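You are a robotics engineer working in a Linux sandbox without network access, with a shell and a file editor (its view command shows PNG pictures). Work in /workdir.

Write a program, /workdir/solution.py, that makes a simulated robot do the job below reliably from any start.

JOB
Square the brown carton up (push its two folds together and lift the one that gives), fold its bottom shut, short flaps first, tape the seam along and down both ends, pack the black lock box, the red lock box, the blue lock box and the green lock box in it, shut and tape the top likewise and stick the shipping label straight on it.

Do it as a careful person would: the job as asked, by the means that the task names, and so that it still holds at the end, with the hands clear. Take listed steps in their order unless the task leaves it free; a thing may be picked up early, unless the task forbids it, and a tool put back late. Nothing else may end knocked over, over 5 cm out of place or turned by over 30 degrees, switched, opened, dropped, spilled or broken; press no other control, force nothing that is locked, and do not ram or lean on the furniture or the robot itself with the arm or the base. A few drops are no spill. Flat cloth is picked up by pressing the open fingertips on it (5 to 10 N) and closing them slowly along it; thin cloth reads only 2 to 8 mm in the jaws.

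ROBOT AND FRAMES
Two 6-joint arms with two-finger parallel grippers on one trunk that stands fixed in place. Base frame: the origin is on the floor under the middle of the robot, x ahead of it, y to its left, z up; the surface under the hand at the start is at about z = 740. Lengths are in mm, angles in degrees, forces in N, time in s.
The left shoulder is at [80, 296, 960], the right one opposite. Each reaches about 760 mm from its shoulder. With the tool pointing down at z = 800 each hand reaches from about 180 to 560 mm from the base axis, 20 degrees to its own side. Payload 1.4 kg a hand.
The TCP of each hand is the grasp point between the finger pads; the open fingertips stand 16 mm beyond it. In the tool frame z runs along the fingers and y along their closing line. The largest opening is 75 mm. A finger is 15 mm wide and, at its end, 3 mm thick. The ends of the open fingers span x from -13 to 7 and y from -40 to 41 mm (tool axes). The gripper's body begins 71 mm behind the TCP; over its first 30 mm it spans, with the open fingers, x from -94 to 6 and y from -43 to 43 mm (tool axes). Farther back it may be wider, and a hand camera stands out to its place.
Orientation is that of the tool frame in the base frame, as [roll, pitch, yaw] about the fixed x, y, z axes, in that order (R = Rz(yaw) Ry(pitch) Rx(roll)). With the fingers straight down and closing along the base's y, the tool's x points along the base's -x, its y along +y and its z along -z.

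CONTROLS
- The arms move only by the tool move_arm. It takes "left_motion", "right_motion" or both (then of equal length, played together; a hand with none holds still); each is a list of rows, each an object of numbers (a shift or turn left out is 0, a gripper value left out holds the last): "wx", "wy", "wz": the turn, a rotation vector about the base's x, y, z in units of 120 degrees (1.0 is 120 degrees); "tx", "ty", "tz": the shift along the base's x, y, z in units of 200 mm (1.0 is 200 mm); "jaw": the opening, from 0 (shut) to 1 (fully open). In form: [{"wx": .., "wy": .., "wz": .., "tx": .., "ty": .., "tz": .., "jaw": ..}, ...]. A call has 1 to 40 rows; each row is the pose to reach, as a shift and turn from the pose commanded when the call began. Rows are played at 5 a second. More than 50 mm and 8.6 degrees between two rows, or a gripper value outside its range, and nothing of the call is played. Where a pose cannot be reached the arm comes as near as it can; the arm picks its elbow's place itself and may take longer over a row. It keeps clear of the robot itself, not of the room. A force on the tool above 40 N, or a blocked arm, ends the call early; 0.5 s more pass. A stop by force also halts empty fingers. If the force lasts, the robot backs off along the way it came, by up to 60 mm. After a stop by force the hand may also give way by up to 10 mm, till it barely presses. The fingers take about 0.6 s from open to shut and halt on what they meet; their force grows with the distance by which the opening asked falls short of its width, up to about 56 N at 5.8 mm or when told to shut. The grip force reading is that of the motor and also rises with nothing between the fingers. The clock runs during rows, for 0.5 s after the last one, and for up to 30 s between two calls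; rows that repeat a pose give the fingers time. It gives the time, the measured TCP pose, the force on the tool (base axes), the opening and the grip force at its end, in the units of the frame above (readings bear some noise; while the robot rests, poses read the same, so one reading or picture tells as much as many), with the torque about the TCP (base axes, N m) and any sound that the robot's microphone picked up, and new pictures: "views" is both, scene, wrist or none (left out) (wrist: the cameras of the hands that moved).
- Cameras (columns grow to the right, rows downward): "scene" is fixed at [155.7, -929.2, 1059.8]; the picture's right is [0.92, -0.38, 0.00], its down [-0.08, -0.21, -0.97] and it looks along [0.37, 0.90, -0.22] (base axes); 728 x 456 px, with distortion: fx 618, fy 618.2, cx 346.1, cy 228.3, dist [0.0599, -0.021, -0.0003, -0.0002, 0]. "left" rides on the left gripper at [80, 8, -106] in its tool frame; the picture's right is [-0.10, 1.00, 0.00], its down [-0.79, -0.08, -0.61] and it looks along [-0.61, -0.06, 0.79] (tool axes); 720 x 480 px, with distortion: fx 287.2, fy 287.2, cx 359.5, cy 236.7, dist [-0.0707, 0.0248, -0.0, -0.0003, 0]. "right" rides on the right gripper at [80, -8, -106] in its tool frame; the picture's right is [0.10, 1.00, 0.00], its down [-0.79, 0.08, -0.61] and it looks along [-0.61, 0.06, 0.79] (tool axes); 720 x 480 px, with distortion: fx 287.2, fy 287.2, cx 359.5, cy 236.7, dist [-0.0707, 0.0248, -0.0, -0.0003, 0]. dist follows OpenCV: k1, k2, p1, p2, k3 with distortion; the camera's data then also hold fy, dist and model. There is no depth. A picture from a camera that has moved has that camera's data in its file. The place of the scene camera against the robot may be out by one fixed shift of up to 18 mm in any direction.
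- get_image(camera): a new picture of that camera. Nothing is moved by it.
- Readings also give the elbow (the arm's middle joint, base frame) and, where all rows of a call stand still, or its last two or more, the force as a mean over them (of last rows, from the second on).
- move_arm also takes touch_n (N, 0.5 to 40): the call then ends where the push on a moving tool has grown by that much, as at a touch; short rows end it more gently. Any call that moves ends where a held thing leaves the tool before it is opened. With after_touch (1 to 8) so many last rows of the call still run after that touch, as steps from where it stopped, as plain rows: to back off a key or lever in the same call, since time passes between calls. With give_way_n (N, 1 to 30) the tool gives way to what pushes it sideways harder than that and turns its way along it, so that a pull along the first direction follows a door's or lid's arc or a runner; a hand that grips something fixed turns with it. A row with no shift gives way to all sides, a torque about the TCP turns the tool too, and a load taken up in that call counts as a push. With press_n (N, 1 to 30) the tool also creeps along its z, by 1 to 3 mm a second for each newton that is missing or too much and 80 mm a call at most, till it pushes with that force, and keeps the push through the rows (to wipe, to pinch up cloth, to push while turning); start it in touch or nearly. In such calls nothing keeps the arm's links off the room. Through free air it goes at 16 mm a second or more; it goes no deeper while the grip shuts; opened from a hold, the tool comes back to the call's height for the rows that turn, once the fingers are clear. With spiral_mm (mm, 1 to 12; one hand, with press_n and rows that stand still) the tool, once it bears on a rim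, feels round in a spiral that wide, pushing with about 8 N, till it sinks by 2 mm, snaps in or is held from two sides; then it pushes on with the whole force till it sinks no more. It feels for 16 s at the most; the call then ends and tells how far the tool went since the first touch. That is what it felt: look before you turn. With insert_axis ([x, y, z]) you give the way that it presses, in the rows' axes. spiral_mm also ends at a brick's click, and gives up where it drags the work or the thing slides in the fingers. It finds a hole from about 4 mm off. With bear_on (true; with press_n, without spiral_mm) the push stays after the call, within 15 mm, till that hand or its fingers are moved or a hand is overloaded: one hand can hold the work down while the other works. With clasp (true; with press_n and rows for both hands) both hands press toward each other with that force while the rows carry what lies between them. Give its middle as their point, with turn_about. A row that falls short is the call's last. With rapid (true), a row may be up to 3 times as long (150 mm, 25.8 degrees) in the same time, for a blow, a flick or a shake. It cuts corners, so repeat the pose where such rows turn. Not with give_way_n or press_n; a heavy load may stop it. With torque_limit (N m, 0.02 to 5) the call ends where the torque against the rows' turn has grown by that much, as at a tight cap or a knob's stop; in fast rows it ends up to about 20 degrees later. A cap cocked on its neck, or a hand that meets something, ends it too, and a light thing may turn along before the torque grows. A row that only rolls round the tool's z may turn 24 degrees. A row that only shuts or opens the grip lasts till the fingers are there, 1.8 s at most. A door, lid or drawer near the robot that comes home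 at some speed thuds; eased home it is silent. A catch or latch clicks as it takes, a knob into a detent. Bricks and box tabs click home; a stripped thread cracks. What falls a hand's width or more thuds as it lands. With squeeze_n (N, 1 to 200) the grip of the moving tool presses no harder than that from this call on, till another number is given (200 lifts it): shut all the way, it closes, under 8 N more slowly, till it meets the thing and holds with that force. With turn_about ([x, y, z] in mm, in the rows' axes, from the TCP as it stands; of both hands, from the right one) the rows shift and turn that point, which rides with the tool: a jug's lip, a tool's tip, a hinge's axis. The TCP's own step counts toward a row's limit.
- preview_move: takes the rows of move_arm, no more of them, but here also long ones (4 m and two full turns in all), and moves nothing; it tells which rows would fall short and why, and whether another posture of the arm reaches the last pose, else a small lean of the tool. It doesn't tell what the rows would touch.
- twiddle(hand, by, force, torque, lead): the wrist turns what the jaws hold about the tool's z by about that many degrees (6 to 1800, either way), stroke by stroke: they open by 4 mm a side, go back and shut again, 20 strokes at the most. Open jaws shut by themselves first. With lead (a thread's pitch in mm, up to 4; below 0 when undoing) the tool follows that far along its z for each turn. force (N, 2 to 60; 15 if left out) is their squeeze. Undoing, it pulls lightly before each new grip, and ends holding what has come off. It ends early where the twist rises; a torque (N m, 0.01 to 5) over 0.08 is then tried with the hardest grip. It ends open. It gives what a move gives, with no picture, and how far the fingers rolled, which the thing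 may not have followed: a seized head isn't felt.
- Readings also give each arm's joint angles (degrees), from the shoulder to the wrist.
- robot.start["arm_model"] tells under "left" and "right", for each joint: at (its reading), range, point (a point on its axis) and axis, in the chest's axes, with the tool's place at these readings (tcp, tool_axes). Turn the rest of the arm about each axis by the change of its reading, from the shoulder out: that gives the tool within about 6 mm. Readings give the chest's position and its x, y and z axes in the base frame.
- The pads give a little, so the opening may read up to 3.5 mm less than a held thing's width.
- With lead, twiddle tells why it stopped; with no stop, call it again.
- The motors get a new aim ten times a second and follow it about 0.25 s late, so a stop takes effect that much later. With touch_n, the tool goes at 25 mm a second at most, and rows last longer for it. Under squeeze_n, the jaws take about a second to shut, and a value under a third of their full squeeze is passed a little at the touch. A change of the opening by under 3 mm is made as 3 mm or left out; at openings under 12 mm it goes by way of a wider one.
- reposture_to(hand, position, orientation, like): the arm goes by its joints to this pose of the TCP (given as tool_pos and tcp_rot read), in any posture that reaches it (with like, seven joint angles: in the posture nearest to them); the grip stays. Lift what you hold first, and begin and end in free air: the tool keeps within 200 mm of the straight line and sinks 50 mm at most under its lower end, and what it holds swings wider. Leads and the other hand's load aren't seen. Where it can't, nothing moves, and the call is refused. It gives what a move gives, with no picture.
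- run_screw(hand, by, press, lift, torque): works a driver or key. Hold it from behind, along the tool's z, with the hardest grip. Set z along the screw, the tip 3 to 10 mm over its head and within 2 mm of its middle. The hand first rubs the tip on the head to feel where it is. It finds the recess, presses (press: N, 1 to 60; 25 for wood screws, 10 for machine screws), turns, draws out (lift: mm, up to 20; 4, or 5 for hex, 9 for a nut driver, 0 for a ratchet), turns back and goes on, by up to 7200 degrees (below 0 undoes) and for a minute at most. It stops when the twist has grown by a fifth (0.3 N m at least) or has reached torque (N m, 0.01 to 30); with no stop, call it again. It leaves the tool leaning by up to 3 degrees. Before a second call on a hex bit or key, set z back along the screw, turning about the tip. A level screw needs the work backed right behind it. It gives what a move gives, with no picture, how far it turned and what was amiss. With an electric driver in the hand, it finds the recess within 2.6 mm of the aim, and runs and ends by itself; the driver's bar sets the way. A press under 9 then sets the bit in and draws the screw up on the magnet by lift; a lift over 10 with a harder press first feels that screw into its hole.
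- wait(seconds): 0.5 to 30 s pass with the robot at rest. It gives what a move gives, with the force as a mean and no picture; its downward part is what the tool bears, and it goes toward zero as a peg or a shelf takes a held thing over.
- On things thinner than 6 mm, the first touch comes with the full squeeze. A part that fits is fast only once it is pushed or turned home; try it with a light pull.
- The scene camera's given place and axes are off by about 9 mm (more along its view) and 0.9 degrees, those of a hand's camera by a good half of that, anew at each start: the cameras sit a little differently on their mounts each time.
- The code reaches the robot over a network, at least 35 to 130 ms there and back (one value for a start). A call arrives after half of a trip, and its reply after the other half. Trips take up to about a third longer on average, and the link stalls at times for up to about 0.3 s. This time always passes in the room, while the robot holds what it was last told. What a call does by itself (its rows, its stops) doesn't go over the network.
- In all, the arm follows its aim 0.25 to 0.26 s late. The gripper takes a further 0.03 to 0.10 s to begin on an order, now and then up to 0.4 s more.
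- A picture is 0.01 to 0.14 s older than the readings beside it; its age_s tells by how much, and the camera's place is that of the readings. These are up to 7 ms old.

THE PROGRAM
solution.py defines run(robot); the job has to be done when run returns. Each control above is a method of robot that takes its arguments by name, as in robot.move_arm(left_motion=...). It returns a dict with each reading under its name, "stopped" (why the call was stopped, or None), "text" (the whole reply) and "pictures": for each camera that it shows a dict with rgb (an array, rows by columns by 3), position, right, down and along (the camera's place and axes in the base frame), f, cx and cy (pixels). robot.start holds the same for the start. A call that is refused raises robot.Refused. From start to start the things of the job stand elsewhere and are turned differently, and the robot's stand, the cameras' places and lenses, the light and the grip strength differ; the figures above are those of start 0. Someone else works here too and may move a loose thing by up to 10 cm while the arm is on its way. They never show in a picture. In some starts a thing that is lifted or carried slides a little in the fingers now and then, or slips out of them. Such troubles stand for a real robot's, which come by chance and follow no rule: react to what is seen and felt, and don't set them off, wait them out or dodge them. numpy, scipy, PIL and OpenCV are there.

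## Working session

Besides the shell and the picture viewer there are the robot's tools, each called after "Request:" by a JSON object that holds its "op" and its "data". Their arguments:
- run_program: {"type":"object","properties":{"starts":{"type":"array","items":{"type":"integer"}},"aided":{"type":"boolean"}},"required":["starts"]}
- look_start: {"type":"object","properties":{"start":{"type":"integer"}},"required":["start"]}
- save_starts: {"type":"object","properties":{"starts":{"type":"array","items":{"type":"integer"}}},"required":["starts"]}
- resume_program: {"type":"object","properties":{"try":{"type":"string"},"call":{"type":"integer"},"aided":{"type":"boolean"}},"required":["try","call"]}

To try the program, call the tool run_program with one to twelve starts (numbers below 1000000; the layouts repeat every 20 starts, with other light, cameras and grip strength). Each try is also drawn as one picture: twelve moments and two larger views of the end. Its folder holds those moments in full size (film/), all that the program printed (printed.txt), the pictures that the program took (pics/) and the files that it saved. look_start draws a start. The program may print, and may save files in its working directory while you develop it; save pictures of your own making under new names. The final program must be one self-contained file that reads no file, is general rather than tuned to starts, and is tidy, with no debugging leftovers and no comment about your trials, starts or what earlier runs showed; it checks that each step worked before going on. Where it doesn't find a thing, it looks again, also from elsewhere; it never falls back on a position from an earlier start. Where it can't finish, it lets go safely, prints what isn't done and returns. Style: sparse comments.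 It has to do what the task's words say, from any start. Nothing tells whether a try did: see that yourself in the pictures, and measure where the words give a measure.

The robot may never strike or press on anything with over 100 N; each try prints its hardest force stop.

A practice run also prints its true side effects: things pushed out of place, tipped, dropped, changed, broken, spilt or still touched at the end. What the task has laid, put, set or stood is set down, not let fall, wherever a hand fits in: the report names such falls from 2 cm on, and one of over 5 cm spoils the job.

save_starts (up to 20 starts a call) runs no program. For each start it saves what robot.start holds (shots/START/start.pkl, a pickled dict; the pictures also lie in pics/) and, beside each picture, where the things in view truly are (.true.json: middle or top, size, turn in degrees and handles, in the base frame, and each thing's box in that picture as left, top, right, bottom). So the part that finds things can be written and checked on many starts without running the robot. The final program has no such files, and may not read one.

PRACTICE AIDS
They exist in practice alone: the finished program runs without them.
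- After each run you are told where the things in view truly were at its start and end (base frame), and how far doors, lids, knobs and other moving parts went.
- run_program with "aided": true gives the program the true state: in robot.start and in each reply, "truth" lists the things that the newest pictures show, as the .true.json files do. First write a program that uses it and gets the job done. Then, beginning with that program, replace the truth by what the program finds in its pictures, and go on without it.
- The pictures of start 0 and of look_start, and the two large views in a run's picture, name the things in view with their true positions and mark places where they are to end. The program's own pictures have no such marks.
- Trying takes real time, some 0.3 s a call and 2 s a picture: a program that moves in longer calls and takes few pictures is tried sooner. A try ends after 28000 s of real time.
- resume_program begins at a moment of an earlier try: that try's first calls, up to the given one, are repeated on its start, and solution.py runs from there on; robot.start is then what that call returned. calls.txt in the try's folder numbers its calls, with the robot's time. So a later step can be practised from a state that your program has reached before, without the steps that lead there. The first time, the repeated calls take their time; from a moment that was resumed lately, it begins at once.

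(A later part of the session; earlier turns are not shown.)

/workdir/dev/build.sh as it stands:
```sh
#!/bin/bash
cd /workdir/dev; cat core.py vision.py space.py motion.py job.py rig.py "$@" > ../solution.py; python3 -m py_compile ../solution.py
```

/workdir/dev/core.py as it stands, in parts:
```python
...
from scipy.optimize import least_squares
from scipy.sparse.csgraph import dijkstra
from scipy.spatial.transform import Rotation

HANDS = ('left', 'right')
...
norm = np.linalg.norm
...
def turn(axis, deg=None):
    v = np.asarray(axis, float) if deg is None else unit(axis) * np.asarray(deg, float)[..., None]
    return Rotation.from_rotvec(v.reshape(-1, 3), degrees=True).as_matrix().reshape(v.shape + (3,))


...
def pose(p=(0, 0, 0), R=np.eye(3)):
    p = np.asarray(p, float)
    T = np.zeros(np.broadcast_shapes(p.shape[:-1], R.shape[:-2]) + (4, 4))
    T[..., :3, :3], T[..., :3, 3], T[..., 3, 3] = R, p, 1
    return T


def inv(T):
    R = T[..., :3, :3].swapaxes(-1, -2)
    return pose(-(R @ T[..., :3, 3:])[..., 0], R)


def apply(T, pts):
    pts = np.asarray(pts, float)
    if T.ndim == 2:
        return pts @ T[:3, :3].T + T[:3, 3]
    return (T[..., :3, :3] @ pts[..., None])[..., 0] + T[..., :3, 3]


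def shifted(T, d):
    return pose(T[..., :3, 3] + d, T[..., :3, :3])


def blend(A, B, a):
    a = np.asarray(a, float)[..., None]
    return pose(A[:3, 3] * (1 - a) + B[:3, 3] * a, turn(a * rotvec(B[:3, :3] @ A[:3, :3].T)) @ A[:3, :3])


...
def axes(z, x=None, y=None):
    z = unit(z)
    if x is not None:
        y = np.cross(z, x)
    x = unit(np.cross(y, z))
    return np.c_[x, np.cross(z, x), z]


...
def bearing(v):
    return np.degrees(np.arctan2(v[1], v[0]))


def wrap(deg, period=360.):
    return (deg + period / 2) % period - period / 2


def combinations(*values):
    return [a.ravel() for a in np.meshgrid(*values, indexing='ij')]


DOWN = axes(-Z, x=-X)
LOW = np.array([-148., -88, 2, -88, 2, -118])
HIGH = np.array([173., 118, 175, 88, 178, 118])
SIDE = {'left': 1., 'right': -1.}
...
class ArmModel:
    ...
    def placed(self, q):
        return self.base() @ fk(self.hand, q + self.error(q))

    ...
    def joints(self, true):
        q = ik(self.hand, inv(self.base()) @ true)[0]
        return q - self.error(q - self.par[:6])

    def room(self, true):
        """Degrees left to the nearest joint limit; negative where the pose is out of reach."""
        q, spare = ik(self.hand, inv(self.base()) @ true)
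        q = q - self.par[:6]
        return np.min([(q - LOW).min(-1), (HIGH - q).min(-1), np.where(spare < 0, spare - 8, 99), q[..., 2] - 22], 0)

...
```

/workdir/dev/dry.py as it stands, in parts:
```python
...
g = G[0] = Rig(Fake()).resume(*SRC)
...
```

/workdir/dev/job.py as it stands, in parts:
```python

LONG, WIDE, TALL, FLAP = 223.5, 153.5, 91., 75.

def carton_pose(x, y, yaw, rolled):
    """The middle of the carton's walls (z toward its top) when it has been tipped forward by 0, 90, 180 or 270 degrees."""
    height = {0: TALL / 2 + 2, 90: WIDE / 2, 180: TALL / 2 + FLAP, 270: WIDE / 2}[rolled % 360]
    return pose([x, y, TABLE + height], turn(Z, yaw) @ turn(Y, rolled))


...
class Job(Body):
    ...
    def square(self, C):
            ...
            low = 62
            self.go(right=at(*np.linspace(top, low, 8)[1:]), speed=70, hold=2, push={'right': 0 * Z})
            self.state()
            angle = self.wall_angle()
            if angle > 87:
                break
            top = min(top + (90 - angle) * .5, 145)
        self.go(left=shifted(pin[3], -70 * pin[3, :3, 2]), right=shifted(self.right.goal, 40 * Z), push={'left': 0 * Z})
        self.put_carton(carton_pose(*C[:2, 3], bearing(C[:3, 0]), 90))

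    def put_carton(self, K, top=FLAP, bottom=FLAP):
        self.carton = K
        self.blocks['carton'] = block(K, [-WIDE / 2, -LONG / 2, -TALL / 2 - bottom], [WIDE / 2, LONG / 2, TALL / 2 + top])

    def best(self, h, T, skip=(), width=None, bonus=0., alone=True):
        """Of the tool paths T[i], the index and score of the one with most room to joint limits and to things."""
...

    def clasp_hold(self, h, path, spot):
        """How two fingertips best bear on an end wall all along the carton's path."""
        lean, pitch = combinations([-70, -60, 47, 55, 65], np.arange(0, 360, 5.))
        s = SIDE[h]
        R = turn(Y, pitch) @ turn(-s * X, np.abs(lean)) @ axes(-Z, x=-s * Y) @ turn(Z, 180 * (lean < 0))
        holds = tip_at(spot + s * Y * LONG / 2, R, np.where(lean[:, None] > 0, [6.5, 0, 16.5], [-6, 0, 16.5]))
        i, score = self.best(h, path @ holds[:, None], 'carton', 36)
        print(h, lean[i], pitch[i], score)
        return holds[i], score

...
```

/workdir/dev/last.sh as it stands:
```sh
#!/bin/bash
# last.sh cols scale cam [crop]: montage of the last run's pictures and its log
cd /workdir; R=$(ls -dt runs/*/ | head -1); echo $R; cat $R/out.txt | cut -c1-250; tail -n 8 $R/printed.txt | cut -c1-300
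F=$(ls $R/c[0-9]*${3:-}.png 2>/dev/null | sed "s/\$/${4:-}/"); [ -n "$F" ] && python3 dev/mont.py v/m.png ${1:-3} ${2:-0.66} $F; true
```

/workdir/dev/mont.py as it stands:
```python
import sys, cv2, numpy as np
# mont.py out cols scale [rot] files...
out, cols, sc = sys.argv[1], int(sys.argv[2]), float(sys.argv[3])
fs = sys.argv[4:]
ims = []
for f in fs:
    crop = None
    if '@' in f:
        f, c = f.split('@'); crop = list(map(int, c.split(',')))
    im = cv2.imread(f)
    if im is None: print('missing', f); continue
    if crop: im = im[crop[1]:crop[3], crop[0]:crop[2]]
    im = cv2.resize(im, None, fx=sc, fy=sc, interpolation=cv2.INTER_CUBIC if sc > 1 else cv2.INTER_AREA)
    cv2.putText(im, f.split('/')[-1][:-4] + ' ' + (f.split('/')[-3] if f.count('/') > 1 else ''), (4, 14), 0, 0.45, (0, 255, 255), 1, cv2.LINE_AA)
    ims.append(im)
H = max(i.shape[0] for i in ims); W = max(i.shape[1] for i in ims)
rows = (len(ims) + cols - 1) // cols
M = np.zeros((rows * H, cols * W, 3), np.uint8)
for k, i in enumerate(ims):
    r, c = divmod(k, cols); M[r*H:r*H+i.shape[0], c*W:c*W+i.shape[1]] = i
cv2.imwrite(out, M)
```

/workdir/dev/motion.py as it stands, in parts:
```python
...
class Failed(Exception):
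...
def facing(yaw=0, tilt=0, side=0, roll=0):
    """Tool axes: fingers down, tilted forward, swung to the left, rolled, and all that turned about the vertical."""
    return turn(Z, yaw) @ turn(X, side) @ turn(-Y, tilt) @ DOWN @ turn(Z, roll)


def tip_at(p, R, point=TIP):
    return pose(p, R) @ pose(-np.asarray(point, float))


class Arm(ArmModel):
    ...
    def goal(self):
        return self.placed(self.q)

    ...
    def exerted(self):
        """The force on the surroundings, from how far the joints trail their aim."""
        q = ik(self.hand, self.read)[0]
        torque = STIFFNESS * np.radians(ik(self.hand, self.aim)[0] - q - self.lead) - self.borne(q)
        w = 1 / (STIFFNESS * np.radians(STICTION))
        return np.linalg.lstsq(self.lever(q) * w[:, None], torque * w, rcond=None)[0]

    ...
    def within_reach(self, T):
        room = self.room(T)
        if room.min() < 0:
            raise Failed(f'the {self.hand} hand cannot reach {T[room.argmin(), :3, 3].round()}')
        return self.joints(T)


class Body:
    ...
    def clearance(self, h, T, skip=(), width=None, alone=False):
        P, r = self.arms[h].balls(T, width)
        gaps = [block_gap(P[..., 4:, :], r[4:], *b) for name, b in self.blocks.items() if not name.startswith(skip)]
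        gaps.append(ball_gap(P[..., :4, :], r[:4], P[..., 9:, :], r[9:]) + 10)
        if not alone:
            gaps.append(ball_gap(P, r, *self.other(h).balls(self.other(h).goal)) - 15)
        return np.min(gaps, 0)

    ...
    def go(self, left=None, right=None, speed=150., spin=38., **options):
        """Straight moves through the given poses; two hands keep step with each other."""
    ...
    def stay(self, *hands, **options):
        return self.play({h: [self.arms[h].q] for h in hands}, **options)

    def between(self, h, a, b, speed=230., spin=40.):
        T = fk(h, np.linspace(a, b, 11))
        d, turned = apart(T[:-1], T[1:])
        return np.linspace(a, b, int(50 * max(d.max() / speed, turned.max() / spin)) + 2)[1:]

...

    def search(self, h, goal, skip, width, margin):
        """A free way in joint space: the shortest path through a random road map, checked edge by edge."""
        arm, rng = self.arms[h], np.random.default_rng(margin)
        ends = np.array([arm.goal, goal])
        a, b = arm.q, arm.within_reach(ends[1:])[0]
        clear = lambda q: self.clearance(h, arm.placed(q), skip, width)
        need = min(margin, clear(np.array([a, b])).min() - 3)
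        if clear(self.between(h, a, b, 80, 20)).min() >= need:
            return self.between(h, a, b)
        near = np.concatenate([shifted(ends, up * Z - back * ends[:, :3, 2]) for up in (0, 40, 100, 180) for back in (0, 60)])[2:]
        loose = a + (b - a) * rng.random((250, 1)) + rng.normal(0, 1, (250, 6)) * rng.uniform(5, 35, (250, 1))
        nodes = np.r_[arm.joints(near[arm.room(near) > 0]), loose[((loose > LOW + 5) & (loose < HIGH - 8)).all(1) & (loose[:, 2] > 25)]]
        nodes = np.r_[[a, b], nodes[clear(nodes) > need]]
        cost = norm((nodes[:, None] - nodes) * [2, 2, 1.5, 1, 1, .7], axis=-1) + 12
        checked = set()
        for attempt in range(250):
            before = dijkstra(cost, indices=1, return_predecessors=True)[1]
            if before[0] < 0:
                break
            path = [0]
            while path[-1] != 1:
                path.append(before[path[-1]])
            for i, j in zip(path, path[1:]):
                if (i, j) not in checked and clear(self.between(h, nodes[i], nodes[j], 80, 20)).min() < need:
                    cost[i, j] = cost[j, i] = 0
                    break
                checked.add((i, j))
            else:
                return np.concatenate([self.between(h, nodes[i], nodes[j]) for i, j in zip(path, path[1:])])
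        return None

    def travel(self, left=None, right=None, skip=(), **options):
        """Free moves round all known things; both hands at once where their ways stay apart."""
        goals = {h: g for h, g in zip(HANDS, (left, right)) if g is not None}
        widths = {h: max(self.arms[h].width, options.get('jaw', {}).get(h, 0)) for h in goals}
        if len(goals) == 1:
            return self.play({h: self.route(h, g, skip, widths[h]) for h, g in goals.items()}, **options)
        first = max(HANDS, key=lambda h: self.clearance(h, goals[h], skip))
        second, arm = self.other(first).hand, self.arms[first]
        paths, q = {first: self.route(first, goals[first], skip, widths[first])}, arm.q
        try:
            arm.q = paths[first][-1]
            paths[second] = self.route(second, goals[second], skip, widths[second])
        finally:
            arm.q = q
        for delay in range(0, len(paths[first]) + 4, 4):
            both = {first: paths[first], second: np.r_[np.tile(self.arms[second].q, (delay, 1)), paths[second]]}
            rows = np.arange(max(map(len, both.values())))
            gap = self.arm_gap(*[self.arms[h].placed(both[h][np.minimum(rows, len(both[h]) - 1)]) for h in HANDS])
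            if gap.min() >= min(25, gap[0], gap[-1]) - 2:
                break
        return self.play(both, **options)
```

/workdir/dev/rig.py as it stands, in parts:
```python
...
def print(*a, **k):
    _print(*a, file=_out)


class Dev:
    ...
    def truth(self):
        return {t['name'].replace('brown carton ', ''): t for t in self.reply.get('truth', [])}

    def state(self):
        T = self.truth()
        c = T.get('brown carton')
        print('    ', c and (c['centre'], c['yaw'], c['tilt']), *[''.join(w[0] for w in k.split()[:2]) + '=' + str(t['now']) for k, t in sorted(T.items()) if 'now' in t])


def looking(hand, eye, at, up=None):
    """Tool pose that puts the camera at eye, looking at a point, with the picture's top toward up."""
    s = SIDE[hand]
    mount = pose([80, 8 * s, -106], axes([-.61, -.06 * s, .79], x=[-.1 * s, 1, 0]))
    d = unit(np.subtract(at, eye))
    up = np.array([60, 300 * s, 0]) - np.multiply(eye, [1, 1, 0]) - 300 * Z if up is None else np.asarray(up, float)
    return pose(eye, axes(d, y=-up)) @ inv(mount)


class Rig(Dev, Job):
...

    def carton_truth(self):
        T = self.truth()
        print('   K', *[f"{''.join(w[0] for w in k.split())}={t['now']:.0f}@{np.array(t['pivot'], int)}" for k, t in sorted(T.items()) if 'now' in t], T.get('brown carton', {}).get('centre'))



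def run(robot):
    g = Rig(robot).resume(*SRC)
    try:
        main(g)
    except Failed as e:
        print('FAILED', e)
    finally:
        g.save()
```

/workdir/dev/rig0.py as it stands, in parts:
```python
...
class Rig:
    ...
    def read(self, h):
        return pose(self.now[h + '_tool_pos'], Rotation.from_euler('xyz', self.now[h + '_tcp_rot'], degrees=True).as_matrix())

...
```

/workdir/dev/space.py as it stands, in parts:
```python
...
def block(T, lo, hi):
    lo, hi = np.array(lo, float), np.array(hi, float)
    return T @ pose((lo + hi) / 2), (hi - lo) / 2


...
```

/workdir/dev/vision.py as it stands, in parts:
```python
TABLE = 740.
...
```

```bash
cd /workdir/dev; cat > e12.py <<'E'


S = int(os.getcwd().split('start')[-1]) if 'start' in os.getcwd() else 0
SRC = ({0: '028_start0', 1: '018_start1'}[S], None)


def main(g):
    K = carton_pose(*{0: (418, -90, -19), 1: (472, -19, 9)}[S], 90)
    g.put_carton(K)
    g.quiet = True
    def hold(h, lean, pitch, z, one=0):
        s = SIDE[h]
        R = turn(Y, pitch) @ turn(-s * X, abs(lean)) @ axes(-Z, x=-s * Y) @ turn(Z, 180 * (lean < 0)) @ turn(X, one)
        return tip_at(np.array([-z, s * (LONG / 2 + 1.5 + 20 * np.sin(np.radians(abs(one)))), 0]), R, [6.5, 0, 16.5] if lean > 0 else [-6, 0, 16.5])
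    inward = lambda K, force: {h: -force * SIDE[h] * K[:3, 1] for h in HANDS}
    def st(*a):
        T = g.truth(); print(*a, T['left wall']['pivot'], T['back wall']['now'], T['back wall']['pivot'], g.left.tip, g.right.tip, g.left.exerted(), g.right.exerted())
    for L, R in {0: (((-60, 200, 0), (60, 260, 0)), ((-60, 200, 0), (47, 260, 0))), 1: (((-60, 220, 0), (-70, 240, 0)), ((-70, 220, 0), (-70, 240, 0)))}[S]:
        holds = {'left': hold('left', L[0], L[1], 20, L[2]), 'right': hold('right', R[0], R[1], 20, R[2])}
        at = lambda K, out=0.: {h: K @ shifted(holds[h], out * SIDE[h] * Y) for h in HANDS}
        print(L, R, [(round(g.clearance(h, at(K, 15)[h], 'carton', 36)), round(g.arms[h].room(at(K)[h]))) for h in HANDS])
        g.travel(**at(K, 20), jaw={h: 36 for h in HANDS})
        g.go(**at(K, 0), speed=25)
        g.go(**at(K, -1), speed=3, push=inward(K, 5), hold=2); st('  ')
        g.go(**at(shifted(K, 22 * Z), -1), speed=30, hold=1); st('   up')
        g.go(**at(K, -1), speed=30)
        g.go(**at(K, 2), speed=5, push=inward(K, 0))
        g.go(**at(K, 20), speed=50)
E
./build.sh e12.py; python3 dry.py 24; sed 's/else 0/else 1/' e12.py > /tmp/e.py; ./build.sh /tmp/e.py; python3 dry.py 40; ./build.sh e12.py
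```

```text
resumed 24 81.9
(-60, 200, 0) (60, 260, 0) [(40, 18), (35, 17)]
   [455.0, 17.0, 894.0] 89.0 [384.0, -191.0, 894.0] [460.4  17.9 834.9] [ 381.4 -200.6  829.1] [-2.3 -4.3  0.3] [1.6 4.7 0.2]
   up [455.0, 17.0, 894.0] 89.0 [384.0, -191.0, 894.0] [460.4  17.9 856.9] [ 381.4 -200.6  851.1] [-2.4 -4.2  0.3] [1.6 4.7 0.2]
(-60, 200, 0) (47, 260, 0) [(40, 18), (57, 16)]
   [455.0, 17.0, 894.0] 89.0 [384.0, -191.0, 894.0] [460.4  17.9 834.9] [ 380.7 -202.4  829.8] [-2.3 -4.3  0.3] [1.5 4.7 0.5]
   up [455.0, 17.0, 894.0] 89.0 [384.0, -191.0, 894.0] [460.4  17.9 856.9] [ 380.7 -202.4  851.8] [-2.4 -4.2  0.3] [1.5 4.7 0.5]
   [455.0, 17.0, 894.0] 89.0 [384.0, -191.0, 894.0] [460.4  17.9 834.9] [ 380.7 -202.4  829.8] [-2.3 -4.3  0.3] [1.5 4.7 0.5]
   up [455.0, 17.0, 894.0] 89.0 [384.0, -191.0, 894.0] [460.4  17.9 856.9] [ 380.7 -202.4  851.8] [-2.4 -4.2  0.3] [1.5 4.7 0.5]
resumed 40 132.2
(-60, 220, 0) (-70, 240, 0) [(42, 24), (42, 3)]
FAILED no free way for the left hand to [446. 129. 839.]
(-60, 220, 0) (-70, 240, 0) [(42, 24), (42, 3)]
FAILED no free way for the left hand to [446. 129. 839.]
```

```bash
cd /workdir/dev; sed 's/else 0/else 1/' e12.py | sed 's/        g.travel(\*\*at(K, 20), jaw.*/        G = at(K, 20)\n        for h in HANDS:\n            a = g.arms[h]; P, r = a.balls(a.goal); print(h, a.goal[:3,3], a.q, a.joints(G[h]), {n: round(float(block_gap(P[4:], r[4:], *b))) for n, b in g.blocks.items()}, g.clearance(h, np.array([a.goal, G[h]])))\n            print(g.clearance(h, a.placed(g.between(h, a.q, a.joints(G[h]), 80, 20))))\n        g.travel(**G)/' > /tmp/e.py; ./build.sh /tmp/e.py; python3 dry.py 40 v >/dev/null; cat /tmp/dry/out.txt | head -20
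```

```text
resumed 40 132.2
(-60, 220, 0) (-70, 240, 0) [(42, 24), (42, 3)]
left [299.1  -9.1 833.5] [ 65.4  27.4 109.3  23.8 114.4 -25.9] [ 13.7  28.6 149.9 -64.7  48.3 -78.8] {'table': 78, 'platform': 69, 'trunk': 83, 'left foot': 176, 'right foot': 164, 'black lock box': 126, 'red lock box': 197, 'blue lock box': 218, 'green lock box': 300, 'feeder': 313, 'gun roll': 234, 'gun handle': 288, 'gun head': 332, 'carton': 38} [37.9 22.7]
[ 27.9  17.7   7.4  -3.8 -15.8 -27.3 -38.3 -42.4 -50.1 -56.6 -62.7 -57.4 -50.7 -48.  -37.2 -26.1 -21.   -8.4   3.   12.7  22.7]
right [ 494.1 -238.9  903. ] [ 3.6 35.  76.3 54.5 77.4 -1.7] [  -1.9   46.    93.7   43.2   17.2 -124.6] {'table': 146, 'platform': 232, 'trunk': 243, 'left foot': 562, 'right foot': 244, 'black lock box': 418, 'red lock box': 513, 'blue lock box': 370, 'green lock box': 523, 'feeder': 423, 'gun roll': 104, 'gun handle': 190, 'gun head': 158, 'carton': 102} [101.9  22.5]
[100.5  97.9  95.2  92.7  90.5  88.5  86.9  83.3  79.9  76.6  73.6  70.7  68.   65.5  62.1  54.5  47.   39.8  32.9  26.3  20.   14.9  11.7  10.8  12.   15.   19.2  24.   29.1  28.8  26.5  24.4  22.5]
FAILED no free way for the left hand to [446. 129. 839.]
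```

```bash
cd /workdir/dev; python3 - <<'E'
s=open('motion.py').read()
a=s.index("    def search(self"); b=s.index("    def travel(self")
s=s[:a]+'''    def search(self, h, goal, skip, width, margin):
        """The shortest free way in joint space over at most two out of many random stops."""
        arm, rng = self.arms[h], np.random.default_rng(margin)
        ends = np.array([arm.goal, goal])
        a, b = arm.q, arm.within_reach(ends[1:])[0]
        clear = lambda q: self.clearance(h, arm.placed(q), skip, width)
        need = min(margin, clear(np.array([a, b])).min() - 3)
        if clear(self.between(h, a, b, 80, 20)).min() >= need:
            return self.between(h, a, b)

        def passable(A, B):
            A, B = np.broadcast_arrays(A, B)
            ok = np.ones(len(A), bool)
            for t in (8, 1, 15, 4, 12, 2, 6, 10, 14, 3, 5, 7, 9, 11, 13):
                if ok.any():
                    ok[ok] = clear(A[ok] + (B - A)[ok] * t / 16) >= need
            return ok

        T = blend(*ends, np.clip(rng.uniform(-.6, 1.6, 240), 0, 1))
        shift = rng.uniform(0, 160, (240, 1)) * Z - rng.uniform(0, 70, (240, 1)) * T[:, :3, 2] + rng.normal(0, 35, (240, 3))
        T = pose(T[:, :3, 3] + shift, turn(rng.normal(0, 8, (240, 3))) @ T[:, :3, :3])
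        loose = a + (b - a) * rng.random((120, 1)) + rng.normal(0, 1, (120, 6)) * rng.uniform(5, 35, (120, 1))
        stops = np.r_[arm.joints(T[arm.room(T) > 0]), loose[((loose > LOW + 5) & (loose < HIGH - 8)).all(1) & (loose[:, 2] > 25)]]
        stops = stops[clear(stops) > need]
        A, B = np.r_[[a], stops[passable(a, stops)]], np.r_[[b], stops[passable(b, stops)]]
        far = lambda d: norm(d * [2, 2, 1.5, 1, 1, .7], axis=-1)
        order = np.argsort((far(A - a)[:, None] + far(A[:, None] - B) + far(B - b)).ravel())
        for part in (order[:80], order[80:1600:12], rng.permutation(order)[:200]):
            i, j = np.divmod(part, len(B))
            ok = passable(A[i], B[j])
            for p, q in zip(A[i[ok]], B[j[ok]]):
                legs = [leg for leg in ((a, p), (p, q), (q, b)) if far(leg[0] - leg[1]) > 0]
                if all(clear(self.between(h, *leg, 80, 20)).min() >= need - 2 for leg in legs):
                    return np.concatenate([self.between(h, *leg) for leg in legs])
        return None

'''+s[b:]
open('motion.py','w').write(s)
s=open('core.py').read()
s=s.replace("from scipy.sparse.csgraph import dijkstra\n","")
open('core.py','w').write(s)
E
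sed 's/else 0/else 1/' e12.py > /tmp/e.py; ./build.sh /tmp/e.py; time python3 dry.py 40; ./build.sh e12.py
```

```text
resumed 40 132.2
(-60, 220, 0) (-70, 240, 0) [(42, 24), (42, 3)]
FAILED the right hand cannot reach [ 496. -168.  837.]
(-60, 220, 0) (-70, 240, 0) [(42, 24), (42, 3)]
FAILED the right hand cannot reach [ 496. -168.  837.]
real	0m1.236s
user	0m1.075s
sys	0m0.146s
```

```bash
cd /workdir/dev; sed -i 's/(-70, 240, 0)/(-70, 260, 0)/g' e12.py; sed 's/else 0/else 1/' e12.py > /tmp/e.py; ./build.sh /tmp/e.py; time python3 dry.py 40; ./build.sh e12.py
```

```text
resumed 40 132.2
(-60, 220, 0) (-70, 260, 0) [(42, 24), (35, 5)]
FAILED the right hand cannot reach [ 496. -168.  837.]
(-60, 220, 0) (-70, 260, 0) [(42, 24), (35, 5)]
FAILED the right hand cannot reach [ 496. -168.  837.]
real	0m1.051s
user	0m1.073s
sys	0m0.112s
```

Request:
{"op": "resume_program", "data": {"try": "028_start0", "call": 24, "aided": true}}

```text
start 0: the program ran to its end; ended at 105 s after 14 calls; force stops 0; side effects: none; picture: runs/029_start0/film.png
truly, at the start (base frame, mm): brown carton middle [415.0, -91.0, 742.0], turned -110.0 degrees; black lock box middle [336.0, 121.0, 758.0], turned -149.0 degrees; brown carton inside top [378.0, -78.0, 818.0], turned -110.0 degrees; red lock box middle [314.0, 288.0, 758.0], turned 158.0 degrees; blue lock box middle [522.0, 112.0, 758.0], turned 165.0 degrees; green lock box middle [478.0, 234.0, 758.0], turned -9.0 degrees; shipping label middle [679.0, 115.0, 815.0], turned -83.0 degrees; brown carton front bottom flap middle [336.0, -63.0, 742.0], turned to 0.0 degrees (shut 90.0, open 0.0); brown carton left bottom flap middle [352.0, -31.0, 748.0], turned to 0.0 degrees (shut 90.0, open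 0.0); brown carton back bottom flap middle [286.0, -204.0, 751.0], turned to 0.0 degrees (shut 90.0, open 0.0); brown carton left wall middle [427.0, -58.0, 748.0], turned to 2.0 degrees (shut 90.0, open 0.0); brown carton back wall middle [365.0, -232.0, 751.0], turned to 178.0 degrees (shut 90.0, open 0.0); brown carton right bottom flap middle [278.0, -239.0, 744.0], turned to -0.0 degrees (shut 90.0, open 0.0); brown carton right wall middle [353.0, -266.0, 744.0], turned to 2.0 degrees (shut 90.0, open 0.0); brown carton left top flap middle [502.0, -85.0, 748.0], turned to 0.0 degrees (shut 90.0, open 0.0); brown carton front top flap middle [494.0, -120.0, 742.0], turned to 0.0 degrees (shut 90.0, open 0.0)
truly, at the end (base frame, mm): brown carton middle [419.0, -88.0, 742.0], turned -110.0 degrees; black lock box middle [336.0, 121.0, 758.0], turned -149.0 degrees; brown carton inside top [381.0, -75.0, 818.0], turned -110.0 degrees; red lock box middle [314.0, 288.0, 758.0], turned 158.0 degrees; blue lock box middle [522.0, 112.0, 758.0], turned 165.0 degrees; green lock box middle [478.0, 234.0, 758.0], turned -9.0 degrees; shipping label middle [679.0, 115.0, 815.0], turned -83.0 degrees; brown carton left wall middle [456.0, 16.0, 819.0], turned to 89.4 degrees (shut 90.0, open 0.0); brown carton right wall middle [381.0, -194.0, 819.0], turned to 89.4 degrees (shut 90.0, open 0.0); brown carton left bottom flap middle [381.0, 44.0, 819.0], turned to 0.0 degrees (shut 90.0, open 0.0); brown carton right bottom flap middle [305.0, -167.0, 818.0], turned to -0.0 degrees (shut 90.0, open 0.0); brown carton right top flap middle [456.0, -221.0, 818.0], turned to -0.0 degrees (shut 90.0, open 0.0); brown carton left top flap middle [531.0, -11.0, 819.0],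 turned to 0.0 degrees (shut 90.0, open 0.0); brown carton back wall middle [418.0, -89.0, 895.0], turned to 90.6 degrees (shut 90.0, open 0.0); brown carton back bottom flap middle [339.0, -61.0, 895.0], turned to 0.0 degrees (shut 90.0, open 0.0); brown carton back top flap middle [497.0, -118.0, 895.0], turned to 0.0 degrees (shut 90.0, open 0.0)
truly, parts that move: brown carton front bottom flap turns from 90 (shut) to 0 (open) degrees: 0 at the start, -0.1 to 0 on the way, -0.1 at the end; brown carton left bottom flap turns from 90 (shut) to 0 (open) degrees: 0 at the start, 0 to 0 on the way, 0 at the end; brown carton back bottom flap turns from 90 (shut) to 0 (open) degrees: 0 at the start, 0 to 0 on the way, 0 at the end; brown carton left wall turns from 90 (shut) to 0 (open) degrees: 2 at the start, 2 to 94.4 on the way, 89.4 at the end; brown carton back wall turns from 90 (shut) to 0 (open) degrees: 178 at the start, 45 to 178 on the way, 90.6 at the end; brown carton right bottom flap turns from 90 (shut) to 0 (open) degrees: -0 at the start, -0 to -0 on the way, -0 at the end; brown carton right wall turns from 90 (shut) to 0 (open) degrees: 2 at the start, 2 to 135 on the way, 89.4 at the end; brown carton left top flap turns from 90 (shut) to 0 (open) degrees: 0 at the start, 0 to 0 on the way, 0 at the end
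```

Request:
{"op": "resume_program", "data": {"try": "018_start1", "call": 40, "aided": true}}

```text
start 1: the program ran to its end; ended at 132 s after 0 calls; force stops 0; side effects: none; picture: runs/030_start1/film.png
truly, at the start (base frame, mm): brown carton middle [470.0, -23.0, 742.0], turned -82.0 degrees; black lock box middle [268.0, 166.0, 758.0], turned -104.0 degrees; brown carton inside top [430.0, -29.0, 818.0], turned -82.0 degrees; red lock box middle [314.0, 290.0, 758.0], turned 99.0 degrees; blue lock box middle [472.0, 174.0, 758.0], turned 136.0 degrees; green lock box middle [455.0, 325.0, 758.0], turned 154.0 degrees; shipping label middle [630.0, 228.0, 815.0], turned -102.0 degrees; brown carton left bottom flap middle [385.0, 0.0, 748.0], turned to 0.0 degrees (shut 90.0, open 0.0); brown carton front bottom flap middle [387.0, -35.0, 742.0], turned to 0.0 degrees (shut 90.0, open 0.0); brown carton left wall middle [465.0, 12.0, 748.0], turned to 2.0 degrees (shut 90.0, open 0.0); brown carton back bottom flap middle [409.0, -183.0, 751.0], turned to 0.0 degrees (shut 90.0, open 0.0); brown carton back wall middle [492.0, -171.0, 751.0], turned to 178.0 degrees (shut 90.0, open 0.0); brown carton left top flap middle [544.0, 23.0, 748.0], turned to 0.0 degrees (shut 90.0, open 0.0); brown carton front top flap middle [553.0, -11.0, 742.0], turned to 0.0 degrees (shut 90.0, open 0.0); brown carton back top flap middle [574.0, -159.0, 751.0], turned to 0.0 degrees (shut 90.0, open 0.0); blue tape gun middle [391.0, -359.0, 769.0], turned 5.0 degrees
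truly, at the end (base frame, mm): brown carton middle [472.0, -19.0, 742.0], turned -81.0 degrees; black lock box middle [268.0, 166.0, 758.0], turned -104.0 degrees; brown carton inside top [433.0, -25.0, 819.0], turned -81.0 degrees; red lock box middle [314.0, 290.0, 758.0], turned 99.0 degrees; brown carton back bottom flap middle [390.0, -32.0, 895.0], turned to 0.0 degrees (shut 90.0, open 0.0); brown carton left bottom flap middle [376.0, 79.0, 819.0], turned to 0.0 degrees (shut 90.0, open 0.0); brown carton front bottom flap middle [390.0, -32.0, 742.0], turned to -0.0 degrees (shut 90.0, open 0.0); brown carton right wall middle [490.0, -129.0, 819.0], turned to 89.9 degrees (shut 90.0, open 0.0); brown carton right bottom flap middle [411.0, -142.0, 819.0], turned to -0.0 degrees (shut 90.0, open 0.0); brown carton right top flap middle [569.0, -116.0, 818.0], turned to -0.0 degrees (shut 90.0, open 0.0); brown carton left wall middle [455.0, 92.0, 819.0], turned to 89.9 degrees (shut 90.0, open 0.0); brown carton back wall middle [472.0, -19.0, 895.0], turned to 90.1 degrees (shut 90.0, open 0.0); blue tape gun middle [391.0, -359.0, 769.0], turned 5.0 degrees; brown carton back top flap middle [555.0, -5.0, 895.0], turned to 0.0 degrees (shut 90.0, open 0.0); brown carton left top flap middle [534.0, 104.0, 819.0], turned to 0.0 degrees (shut 90.0, open 0.0); brown carton front top flap middle [555.0, -5.0, 742.0], turned to 0.1 degrees (shut 90.0, open 0.0)
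truly, parts that move: brown carton left bottom flap turns from 90 (shut) to 0 (open) degrees: 0 at the start, 0 to 0 on the way, 0 at the end; brown carton front bottom flap turns from 90 (shut) to 0 (open) degrees: 0 at the start, 0 to 0 on the way, -0 at the end; brown carton left wall turns from 90 (shut) to 0 (open) degrees: 2 at the start, 2 to 90.1 on the way, 89.9 at the end; brown carton back bottom flap turns from 90 (shut) to 0 (open) degrees: 0 at the start, 0 to 0 on the way, 0 at the end; brown carton back wall turns from 90 (shut) to 0 (open) degrees: 178 at the start, 89.9 to 178 on the way, 90.1 at the end; brown carton left top flap turns from 90 (shut) to 0 (open) degrees: 0 at the start, 0 to 0 on the way, 0 at the end; brown carton front top flap turns from 90 (shut) to 0 (open) degrees: 0 at the start, 0 to 0.1 on the way, 0.1 at the end; brown carton back top flap turns from 90 (shut) to 0 (open) degrees: 0 at the start, 0 to 0 on the way, 0 at the end
```

```bash
cd /workdir; for r in $(ls -dt runs/*/ | head -2); do echo $r; cut -c1-200 $r/out.txt; done
```

```text
runs/030_start1/
resumed 40 132.2
(-60, 220, 0) (-70, 260, 0) [(42, 24), (35, 5)]
FAILED the right hand cannot reach [ 496. -168.  837.]
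runs/029_start0/
resumed 24 81.9
(-60, 200, 0) (60, 260, 0) [(40, 18), (35, 17)]
   [454.0, 16.0, 894.0] 90.2 [380.0, -192.0, 893.0] [457.6  17.3 835.2] [ 379.4 -199.7  829. ] [-1.6 -4.9 -0.4] [ 1.   4.4 -0. ]
   up [453.0, 17.0, 910.0] 85.6 [379.0, -190.0, 893.0] [456.6  17.9 852.1] [ 378.2 -198.3  849.6] [-2.2 -4.2 -0. ] [1.2 3.6 0.3]
(-60, 200, 0) (47, 260, 0) [(40, 18), (57, 16)]
   [455.0, 14.0, 894.0] 90.3 [381.0, -193.0, 893.0] [458.5  16.4 836.5] [ 379.2 -202.2  830.2] [-2.  -4.2 -0.3] [ 1.8  5.4 -0.4]
   up [455.0, 16.0, 908.0] 86.3 [381.0, -191.0, 894.0] [457.9  17.8 852.2] [ 380.7 -201.3  854.1] [-2.1 -4.2  0.8] [1.1 4.3 0.3]
```

```bash
cd /workdir/dev; python3 - <<'E'
s=open('job.py').read()
a=s.index("LONG, WIDE"); b=s.index("LOOKS =")
s=s[:a]+'''LONG, WIDE, TALL, FLAP, CARD = 223., 153., 91., 75., 3.5


def carton_pose(x, y, yaw, height=None):
    """The middle of the carton's walls, z toward the end that is worked on: standing, or (no height) lying with that end toward the robot."""
    if height is None:
        return pose([x, y, TABLE + (WIDE + CARD) / 2], turn(Z, yaw) @ turn(Y, -90))
    return pose([x, y, TABLE + height], turn(Z, yaw))


def flap_pose(side, angle):
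    """A flap's frame in the carton's: origin on its crease, z toward its edge, x outward. Side is the wall's bearing."""
    across, up = (WIDE / 2, TALL / 2) if side % 180 == 0 else (LONG / 2, TALL / 2 - CARD)
    return pose(R=turn(Z, side)) @ pose([across, 0, up], turn(-Y, angle))


'''+s[b:]
s=s.replace("self.put_carton(carton_pose(*C[:2, 3], bearing(C[:3, 0]), 90))","self.put_carton(carton_pose(*C[:2, 3], bearing(C[:3, 0])))")
s=s.replace("block(K, [-WIDE / 2, -LONG / 2, -TALL / 2 - bottom], [WIDE / 2, LONG / 2, TALL / 2 + top])","block(K, [-WIDE / 2 - 2, -LONG / 2 - 2, -TALL / 2 - bottom], [WIDE / 2 + 2, LONG / 2 + 2, TALL / 2 + top])")
a=s.index("    def clasp_hold")
open('job_clasp_old.py','w').write(s[a:])
s=s[:a]+'''    def stand_up(self, goal, sag=35.):
        """Takes the lying carton by its upper long flap, lets it swing under the hand and stands it at the goal."""
        K, t = self.carton, np.linspace(0, 1, 9)
        frame, half = self.blocks['carton']
        corners = apply(inv(K) @ frame, np.transpose(combinations(*[[-1, 1]] * 3)) * half)
        path = pose(blend(K, goal, t)[:, :3, 3], turn(Z, bearing(K[:3, 1]) - 90 + t * wrap(bearing(goal[:3, 1]) - bearing(K[:3, 1]))) @ turn(Y, 90 * t - 90))
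        path = shifted(path, (TABLE + 15 - apply(path[:, None], corners)[..., 2].min(1))[:, None] * Z)
        bend = np.interp(t, [0, .6, 1], [.58, 1.15, 1]) * sag
        y, swing, roll, off = combinations([-60, -30, 0, 30, 60], np.arange(-45, 46, 15), [90, -90], [0, -8, -16])
        grips = pose(y[:, None] * Y + 54 * Z, turn(X, swing) @ DOWN @ turn(Z, roll))
        first = K @ pose(flap_pose(0, 0)[:3, 3]) @ pose(54 * Z, turn(-Y, off)) @ pose(-54 * Z) @ grips
        carried = (np.r_[path, [goal]] @ flap_pose(0, np.r_[bend, 0.3 * sag])) @ grips[:, None]
        ways = np.concatenate([(first @ pose(-55 * Z))[:, None], first[:, None], carried, carried[:, -1:] @ pose(-55 * Z)], 1)
        found = {h: self.best(h, ways, 'carton', 20, off / 4 - np.abs(y) / 20 - np.abs(swing) / 20) for h in HANDS}
        h = max(HANDS, key=lambda h: found[h][1] + off[found[h][0]] / 4)
        i, score = found[h]
        print('stand', found, h, y[i], swing[i], roll[i], off[i])
        if score < 0:
            raise Failed('no way to stand the carton up')
        way = ways[i]
        self.travel(**{h: way[0]}, jaw={h: 36})
        self.go(**{h: way[1]}, speed=60)
        self.stay(h, jaw={h: 0}, hold=4, squeeze_n=25)
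        self.state()
        self.go(**{h: way[2:-2]}, speed=100, spin=30, hold=3, views='scene')
        self.state()
        self.go(**{h: way[-2]}, speed=30, spin=20, hold=2)
        self.state()
        self.stay(h, jaw={h: 36}, hold=3)
        self.go(**{h: way[-1]}, speed=80, views='scene')
        self.state()
'''
open('job.py','w').write(s)

s=open('rig.py').read()
a=s.index("    def state(self):"); b=s.index("def looking")
s=s[:a]+'''    def carton_true(self, end='bottom'):
        T, P, Q = self.truth(), [], []
        s = 1 if end == 'bottom' else -1
        for n, t in T.items():
            w = n.split()
            if n == 'brown carton':
                P.append([-76.5, 0, 0]); Q.append(t['centre'])
            elif 'pivot' in t and w[0] in ('front', 'back', 'left', 'right'):
                c = {'front': [-76.5, 0, 46], 'back': [76.5, 0, 46], 'left': [0, 111.5, 42], 'right': [0, -111.5, 42]}[w[0]]
                P.append([c[0], c[1], c[2] * {'wall': 0, 'bottom': 1, 'top': -1}[w[1]]]); Q.append(t['centre' if w[1] == 'wall' else 'pivot'])
        if len(P) < 3:
            return None
        P, Q = np.array(P, float) * [s, 1, s], np.array(Q, float)
        R = Rotation.align_vectors(Q - Q.mean(0), P - P.mean(0))[0].as_matrix()
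        return pose(Q.mean(0) - R @ P.mean(0), R)

    def state(self, *a):
        T, K = self.truth(), self.carton_true()
        print('    ', *a, K is not None and f"K {K[:3, 3]} yaw {bearing(K[:3, 1]) - 90:.1f} z {K[:3, 2].round(2).tolist()}",
              *[''.join(w[0] for w in k.split()[:2]) + '=' + str(round(t['now'])) for k, t in sorted(T.items()) if 'now' in t])


'''+s[b:]
a=s.index("    def carton_truth(self)"); b=s.index("def run(robot)")
s=s[:a]+'\n'+s[b:]
open('rig.py','w').write(s)
E
cat > e13.py <<'E'


SRC = ('028_start0', None)


def main(g):
    g.quiet = True
    g.state()
    g.put_carton(g.carton_true())
    g.travel(right=pose([300, -330, 930], facing(0, 20)))
    g.stand_up(carton_pose(370, -110, -80, TALL / 2 + FLAP))
E
./build.sh e13.py; python3 dry.py 24
```

```text
resumed 24 81.9
stand {'left': (np.int64(102), np.float64(-1999.0)), 'right': (np.int64(102), np.float64(-1999.0))} left 0 0 90 0
FAILED no way to stand the carton up
stand {'left': (np.int64(102), np.float64(-1999.0)), 'right': (np.int64(102), np.float64(-1999.0))} left 0 0 90 0
FAILED no way to stand the carton up
```

```bash
cd /workdir/dev; python3 - <<'E'
s=open('job.py').read()
a=s.index("    def stand_up")
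s=s[:a]+'''    def stand_up(self, goal, sag=35.):
        """Takes the lying carton by its upper long flap, lets it swing under the hand and stands it at the goal."""
        K, t = self.carton, np.linspace(0, 1, 9)[1:]
        frame, half = self.blocks['carton']
        corners = apply(inv(K) @ frame, np.transpose(combinations(*[[-1, 1]] * 3)) * half)
        start = bearing(K[:3, 1]) - 90
        y, swing, roll, off, way_round = combinations([-50, -25, 0, 25, 50], np.arange(-45, 46, 15), [90, -90], [0, -10, -20], [0, 1])
        yaws = (bearing(goal[:3, 0]) - start) % 180 - np.array([[0], [180]])
        path = pose(blend(K, goal, t)[:, :3, 3], turn(Z, start + np.interp(t, [.2, 1], [0, 1]) * yaws) @ turn(Y, 90 * t - 90))
        path = shifted(path, (TABLE + np.interp(t, [.3, .6], [0, 15]) - apply(path[:, :, None], corners)[..., 2].min(-1))[..., None] * Z)
        ends = pose(goal[:3, 3], path[:, -1:, :3, :3])
        bend = np.minimum(sag * np.sin(np.radians(30 - 90 * t)) / .87, -12)
        grips = pose(y[:, None] * Y + 54 * Z, turn(X, swing) @ DOWN @ turn(Z, roll))
        first = K @ pose(flap_pose(0, 0)[:3, 3]) @ pose(54 * Z, turn(-Y, off)) @ pose(-54 * Z) @ grips
        carried = (np.concatenate([path, ends, ends], 1) @ flap_pose(0, np.r_[bend, -sag, 0]))[way_round] @ grips[:, None]
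        ways = np.concatenate([(first @ pose(-55 * Z))[:, None], first[:, None], carried, carried[:, -1:] @ pose(-45 * Z)], 1)
        found = {h: self.best(h, ways, 'carton', 20, off / 4 - np.abs(y) / 20 - np.abs(swing) / 20) for h in HANDS}
        h = max(HANDS, key=lambda h: found[h][1] + off[found[h][0]] / 4)
        i, score = found[h]
        print('stand', found, h, y[i], swing[i], roll[i], off[i], yaws[way_round[i]])
        if score < 0:
            for h in HANDS:
                r = self.arms[h].room(ways); print(h, (r > 0).sum(0), r[r.min(1).argmax()])
            raise Failed('no way to stand the carton up')
        way = ways[i]
        self.travel(**{h: way[0]}, jaw={h: 36})
        self.go(**{h: way[1]}, speed=60)
        self.stay(h, jaw={h: 0}, hold=4, squeeze_n=25)
        self.state()
        self.go(**{h: way[2:-3]}, speed=100, spin=30, hold=3, views='scene')
        self.state()
        self.go(**{h: way[-3]}, speed=30)
        self.state()
        self.go(**{h: way[-2]}, spin=20, hold=2)
        self.state()
        self.stay(h, jaw={h: 36}, hold=3)
        self.go(**{h: way[-1]}, speed=80, views='scene')
        self.state()
'''
open('job.py','w').write(s)
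E
./build.sh e13.py; python3 dry.py 24
```

```text
resumed 24 81.9
stand {'left': (np.int64(184), np.float64(-85.09910622420261)), 'right': (np.int64(239), np.float64(14.615358666144289))} right 0 30 -90 -20 [-61.2]
     K [418.7 -88.6 818.7] yaw -18.8 z [-0.95, 0.32, 0.0] bb=0 bt=0 bw=89 fb=0 lb=0 lw=91 rb=0 rt=0 rw=91
     K [418.7 -88.6 818.7] yaw -18.8 z [-0.95, 0.32, 0.0] bb=0 bt=0 bw=89 fb=0 lb=0 lw=91 rb=0 rt=0 rw=91
```

Request:
{"op": "resume_program", "data": {"try": "028_start0", "call": 24, "aided": true}}

```text
start 0: the program ran to its end; ended at 98 s after 9 calls; force stops 0; side effects: ct carton right bottom is still touched; picture: runs/031_start0/film.png
truly, at the start (base frame, mm): brown carton middle [415.0, -91.0, 742.0], turned -110.0 degrees; black lock box middle [336.0, 121.0, 758.0], turned -149.0 degrees; brown carton inside top [378.0, -78.0, 818.0], turned -110.0 degrees; red lock box middle [314.0, 288.0, 758.0], turned 158.0 degrees; blue lock box middle [522.0, 112.0, 758.0], turned 165.0 degrees; green lock box middle [478.0, 234.0, 758.0], turned -9.0 degrees; shipping label middle [679.0, 115.0, 815.0], turned -83.0 degrees; brown carton front bottom flap middle [336.0, -63.0, 742.0], turned to 0.0 degrees (shut 90.0, open 0.0); brown carton left bottom flap middle [352.0, -31.0, 748.0], turned to 0.0 degrees (shut 90.0, open 0.0); brown carton back bottom flap middle [286.0, -204.0, 751.0], turned to 0.0 degrees (shut 90.0, open 0.0); brown carton left wall middle [427.0, -58.0, 748.0], turned to 2.0 degrees (shut 90.0, open 0.0); brown carton back wall middle [365.0, -232.0, 751.0], turned to 178.0 degrees (shut 90.0, open 0.0); brown carton right bottom flap middle [278.0, -239.0, 744.0], turned to -0.0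 degrees (shut 90.0, open 0.0); brown carton right wall middle [353.0, -266.0, 744.0], turned to 2.0 degrees (shut 90.0, open 0.0); brown carton left top flap middle [502.0, -85.0, 748.0], turned to 0.0 degrees (shut 90.0, open 0.0); brown carton front top flap middle [494.0, -120.0, 742.0], turned to 0.0 degrees (shut 90.0, open 0.0)
truly, at the end (base frame, mm): brown carton middle [402.0, -55.0, 742.0], turned -127.0 degrees; black lock box middle [336.0, 121.0, 758.0], turned -149.0 degrees; brown carton inside top [371.0, -31.0, 818.0], turned -127.0 degrees; red lock box middle [314.0, 288.0, 758.0], turned 158.0 degrees; shipping label middle [679.0, 115.0, 815.0], turned -83.0 degrees; brown carton right bottom flap middle [291.0, -71.0, 812.0], turned to 0.2 degrees (shut 90.0, open 0.0); brown carton back bottom flap middle [374.0, 46.0, 881.0], turned to 0.4 degrees (shut 90.0, open 0.0); brown carton front bottom flap middle [336.0, -5.0, 742.0], turned to 0.3 degrees (shut 90.0, open 0.0); brown carton left bottom flap middle [425.0, 107.0, 811.0], turned to 0.0 degrees (shut 90.0, open 0.0); brown carton right wall middle [354.0, -119.0, 812.0], turned to 114.9 degrees (shut 90.0, open 0.0); brown carton back wall middle [441.0, -5.0, 881.0], turned to 65.1 degrees (shut 90.0, open 0.0); brown carton left wall middle [489.0, 59.0, 811.0], turned to 114.9 degrees (shut 90.0, open 0.0); brown carton right top flap middle [418.0, -167.0, 812.0], turned to -0.0 degrees (shut 90.0, open 0.0); brown carton back top flap middle [508.0, -55.0, 881.0], turned to 0.0 degrees (shut 90.0, open 0.0); brown carton front top flap middle [469.0, -106.0, 742.0], turned to 0.0 degrees (shut 90.0, open 0.0); brown carton left top flap middle [553.0, 11.0, 811.0], turned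 to -0.0 degrees (shut 90.0, open 0.0)
truly, parts that move: brown carton front bottom flap turns from 90 (shut) to 0 (open) degrees: 0 at the start, -0.1 to 0.3 on the way, 0.3 at the end; brown carton left bottom flap turns from 90 (shut) to 0 (open) degrees: 0 at the start, 0 to 0 on the way, 0 at the end; brown carton back bottom flap turns from 90 (shut) to 0 (open) degrees: 0 at the start, 0 to 0.4 on the way, 0.4 at the end; brown carton left wall turns from 90 (shut) to 0 (open) degrees: 2 at the start, 2 to 114.9 on the way, 114.9 at the end; brown carton back wall turns from 90 (shut) to 0 (open) degrees: 178 at the start, 65.1 to 178 on the way, 65.1 at the end; brown carton right bottom flap turns from 90 (shut) to 0 (open) degrees: -0 at the start, -0 to 0.2 on the way, 0.2 at the end; brown carton right wall turns from 90 (shut) to 0 (open) degrees: 2 at the start, 2 to 114.9 on the way, 114.9 at the end; brown carton left top flap turns from 90 (shut) to 0 (open) degrees: 0 at the start, 0 to 0 on the way, -0 at the end
```

```bash
cd /workdir; dev/last.sh 2 0.8
```

```text
runs/031_start0/
resumed 24 81.9
     K [418.7 -88.6 818.8] yaw -18.7 z [-0.95, 0.32, -0.0] bb=0 bt=0 bw=89 fb=0 lb=0 lt=0 lw=91 rb=0 rt=0 rw=91
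stand {'left': (np.int64(184), np.float64(-85.0736977418054)), 'right': (np.int64(239), np.float64(14.54485597451503))} right 0 30 -90 -20 [-61.3]
#27 t=90.1 (11) | l [317.8  49.8 799.9] err [19.9 33.  -1.1] F [-8.6 -2.8  7.5] w 0.0 | r [314.  -49.3 900.6] err [-25.6   2.   10.1] F [30.8  3.3 -9.4] w 35.5 right hand out of reach, approached as far as the arm can: row 4 (row 4: the arm would mee
     K [418.8 -34.  813.5] yaw -36.5 z [-0.8, 0.59, -0.0] bb=0 bt=0 bw=69 fb=0 ft=0 lb=0 lt=0 lw=111 rb=0 rt=0 rw=111
#29 t=93.8 (17) right hand out of reach, approached as far as the arm can: row 1 (row 1: the arm would meet the other arm; short by 24.0 mm and 2.0 degrees)
     K [418.8 -34.  813.5] yaw -36.5 z [-0.8, 0.59, -0.0] bb=0 bt=0 bw=69 fb=0 ft=0 lb=0 lt=0 lw=111 rb=0 rt=0 rw=111
#30 t=94.6 (19) right hand out of reach, approached as far as the arm can: row 1 (row 1: the arm would meet the other arm; short by 6.0 mm and 4.0 degrees)
     K [418.8 -34.  813.5] yaw -36.5 z [-0.8, 0.59, -0.0] bb=0 bt=0 bw=69 fb=0 ft=0 lb=0 lt=0 lw=111 rb=0 rt=0 rw=111
#31 t=95.4 (21) right hand out of reach, approached as far as the arm can: row 1 (row 1: the arm would meet the other arm; short by 8.0 mm and 5.0 degrees)
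     K [418.8 -34.  813.5] yaw -36.5 z [-0.8, 0.59, -0.0] bb=0 bt=0 bw=69 fb=0 ft=0 lb=0 lt=0 lw=111 rb=0 rt=0 rw=111
#33 t=97.9 (27) right hand out of reach, approached as far as the arm can: row 1 (row 1: the arm would meet the other arm; short by 16.0 mm and 8.0 degrees)
     K [421.5 -30.  811.5] yaw -37.0 z [-0.8, 0.6, 0.0] bb=0 bt=0 bw=65 fb=0 ft=0 lb=0 lt=0 lw=115 rb=0 rt=0 rw=115
```

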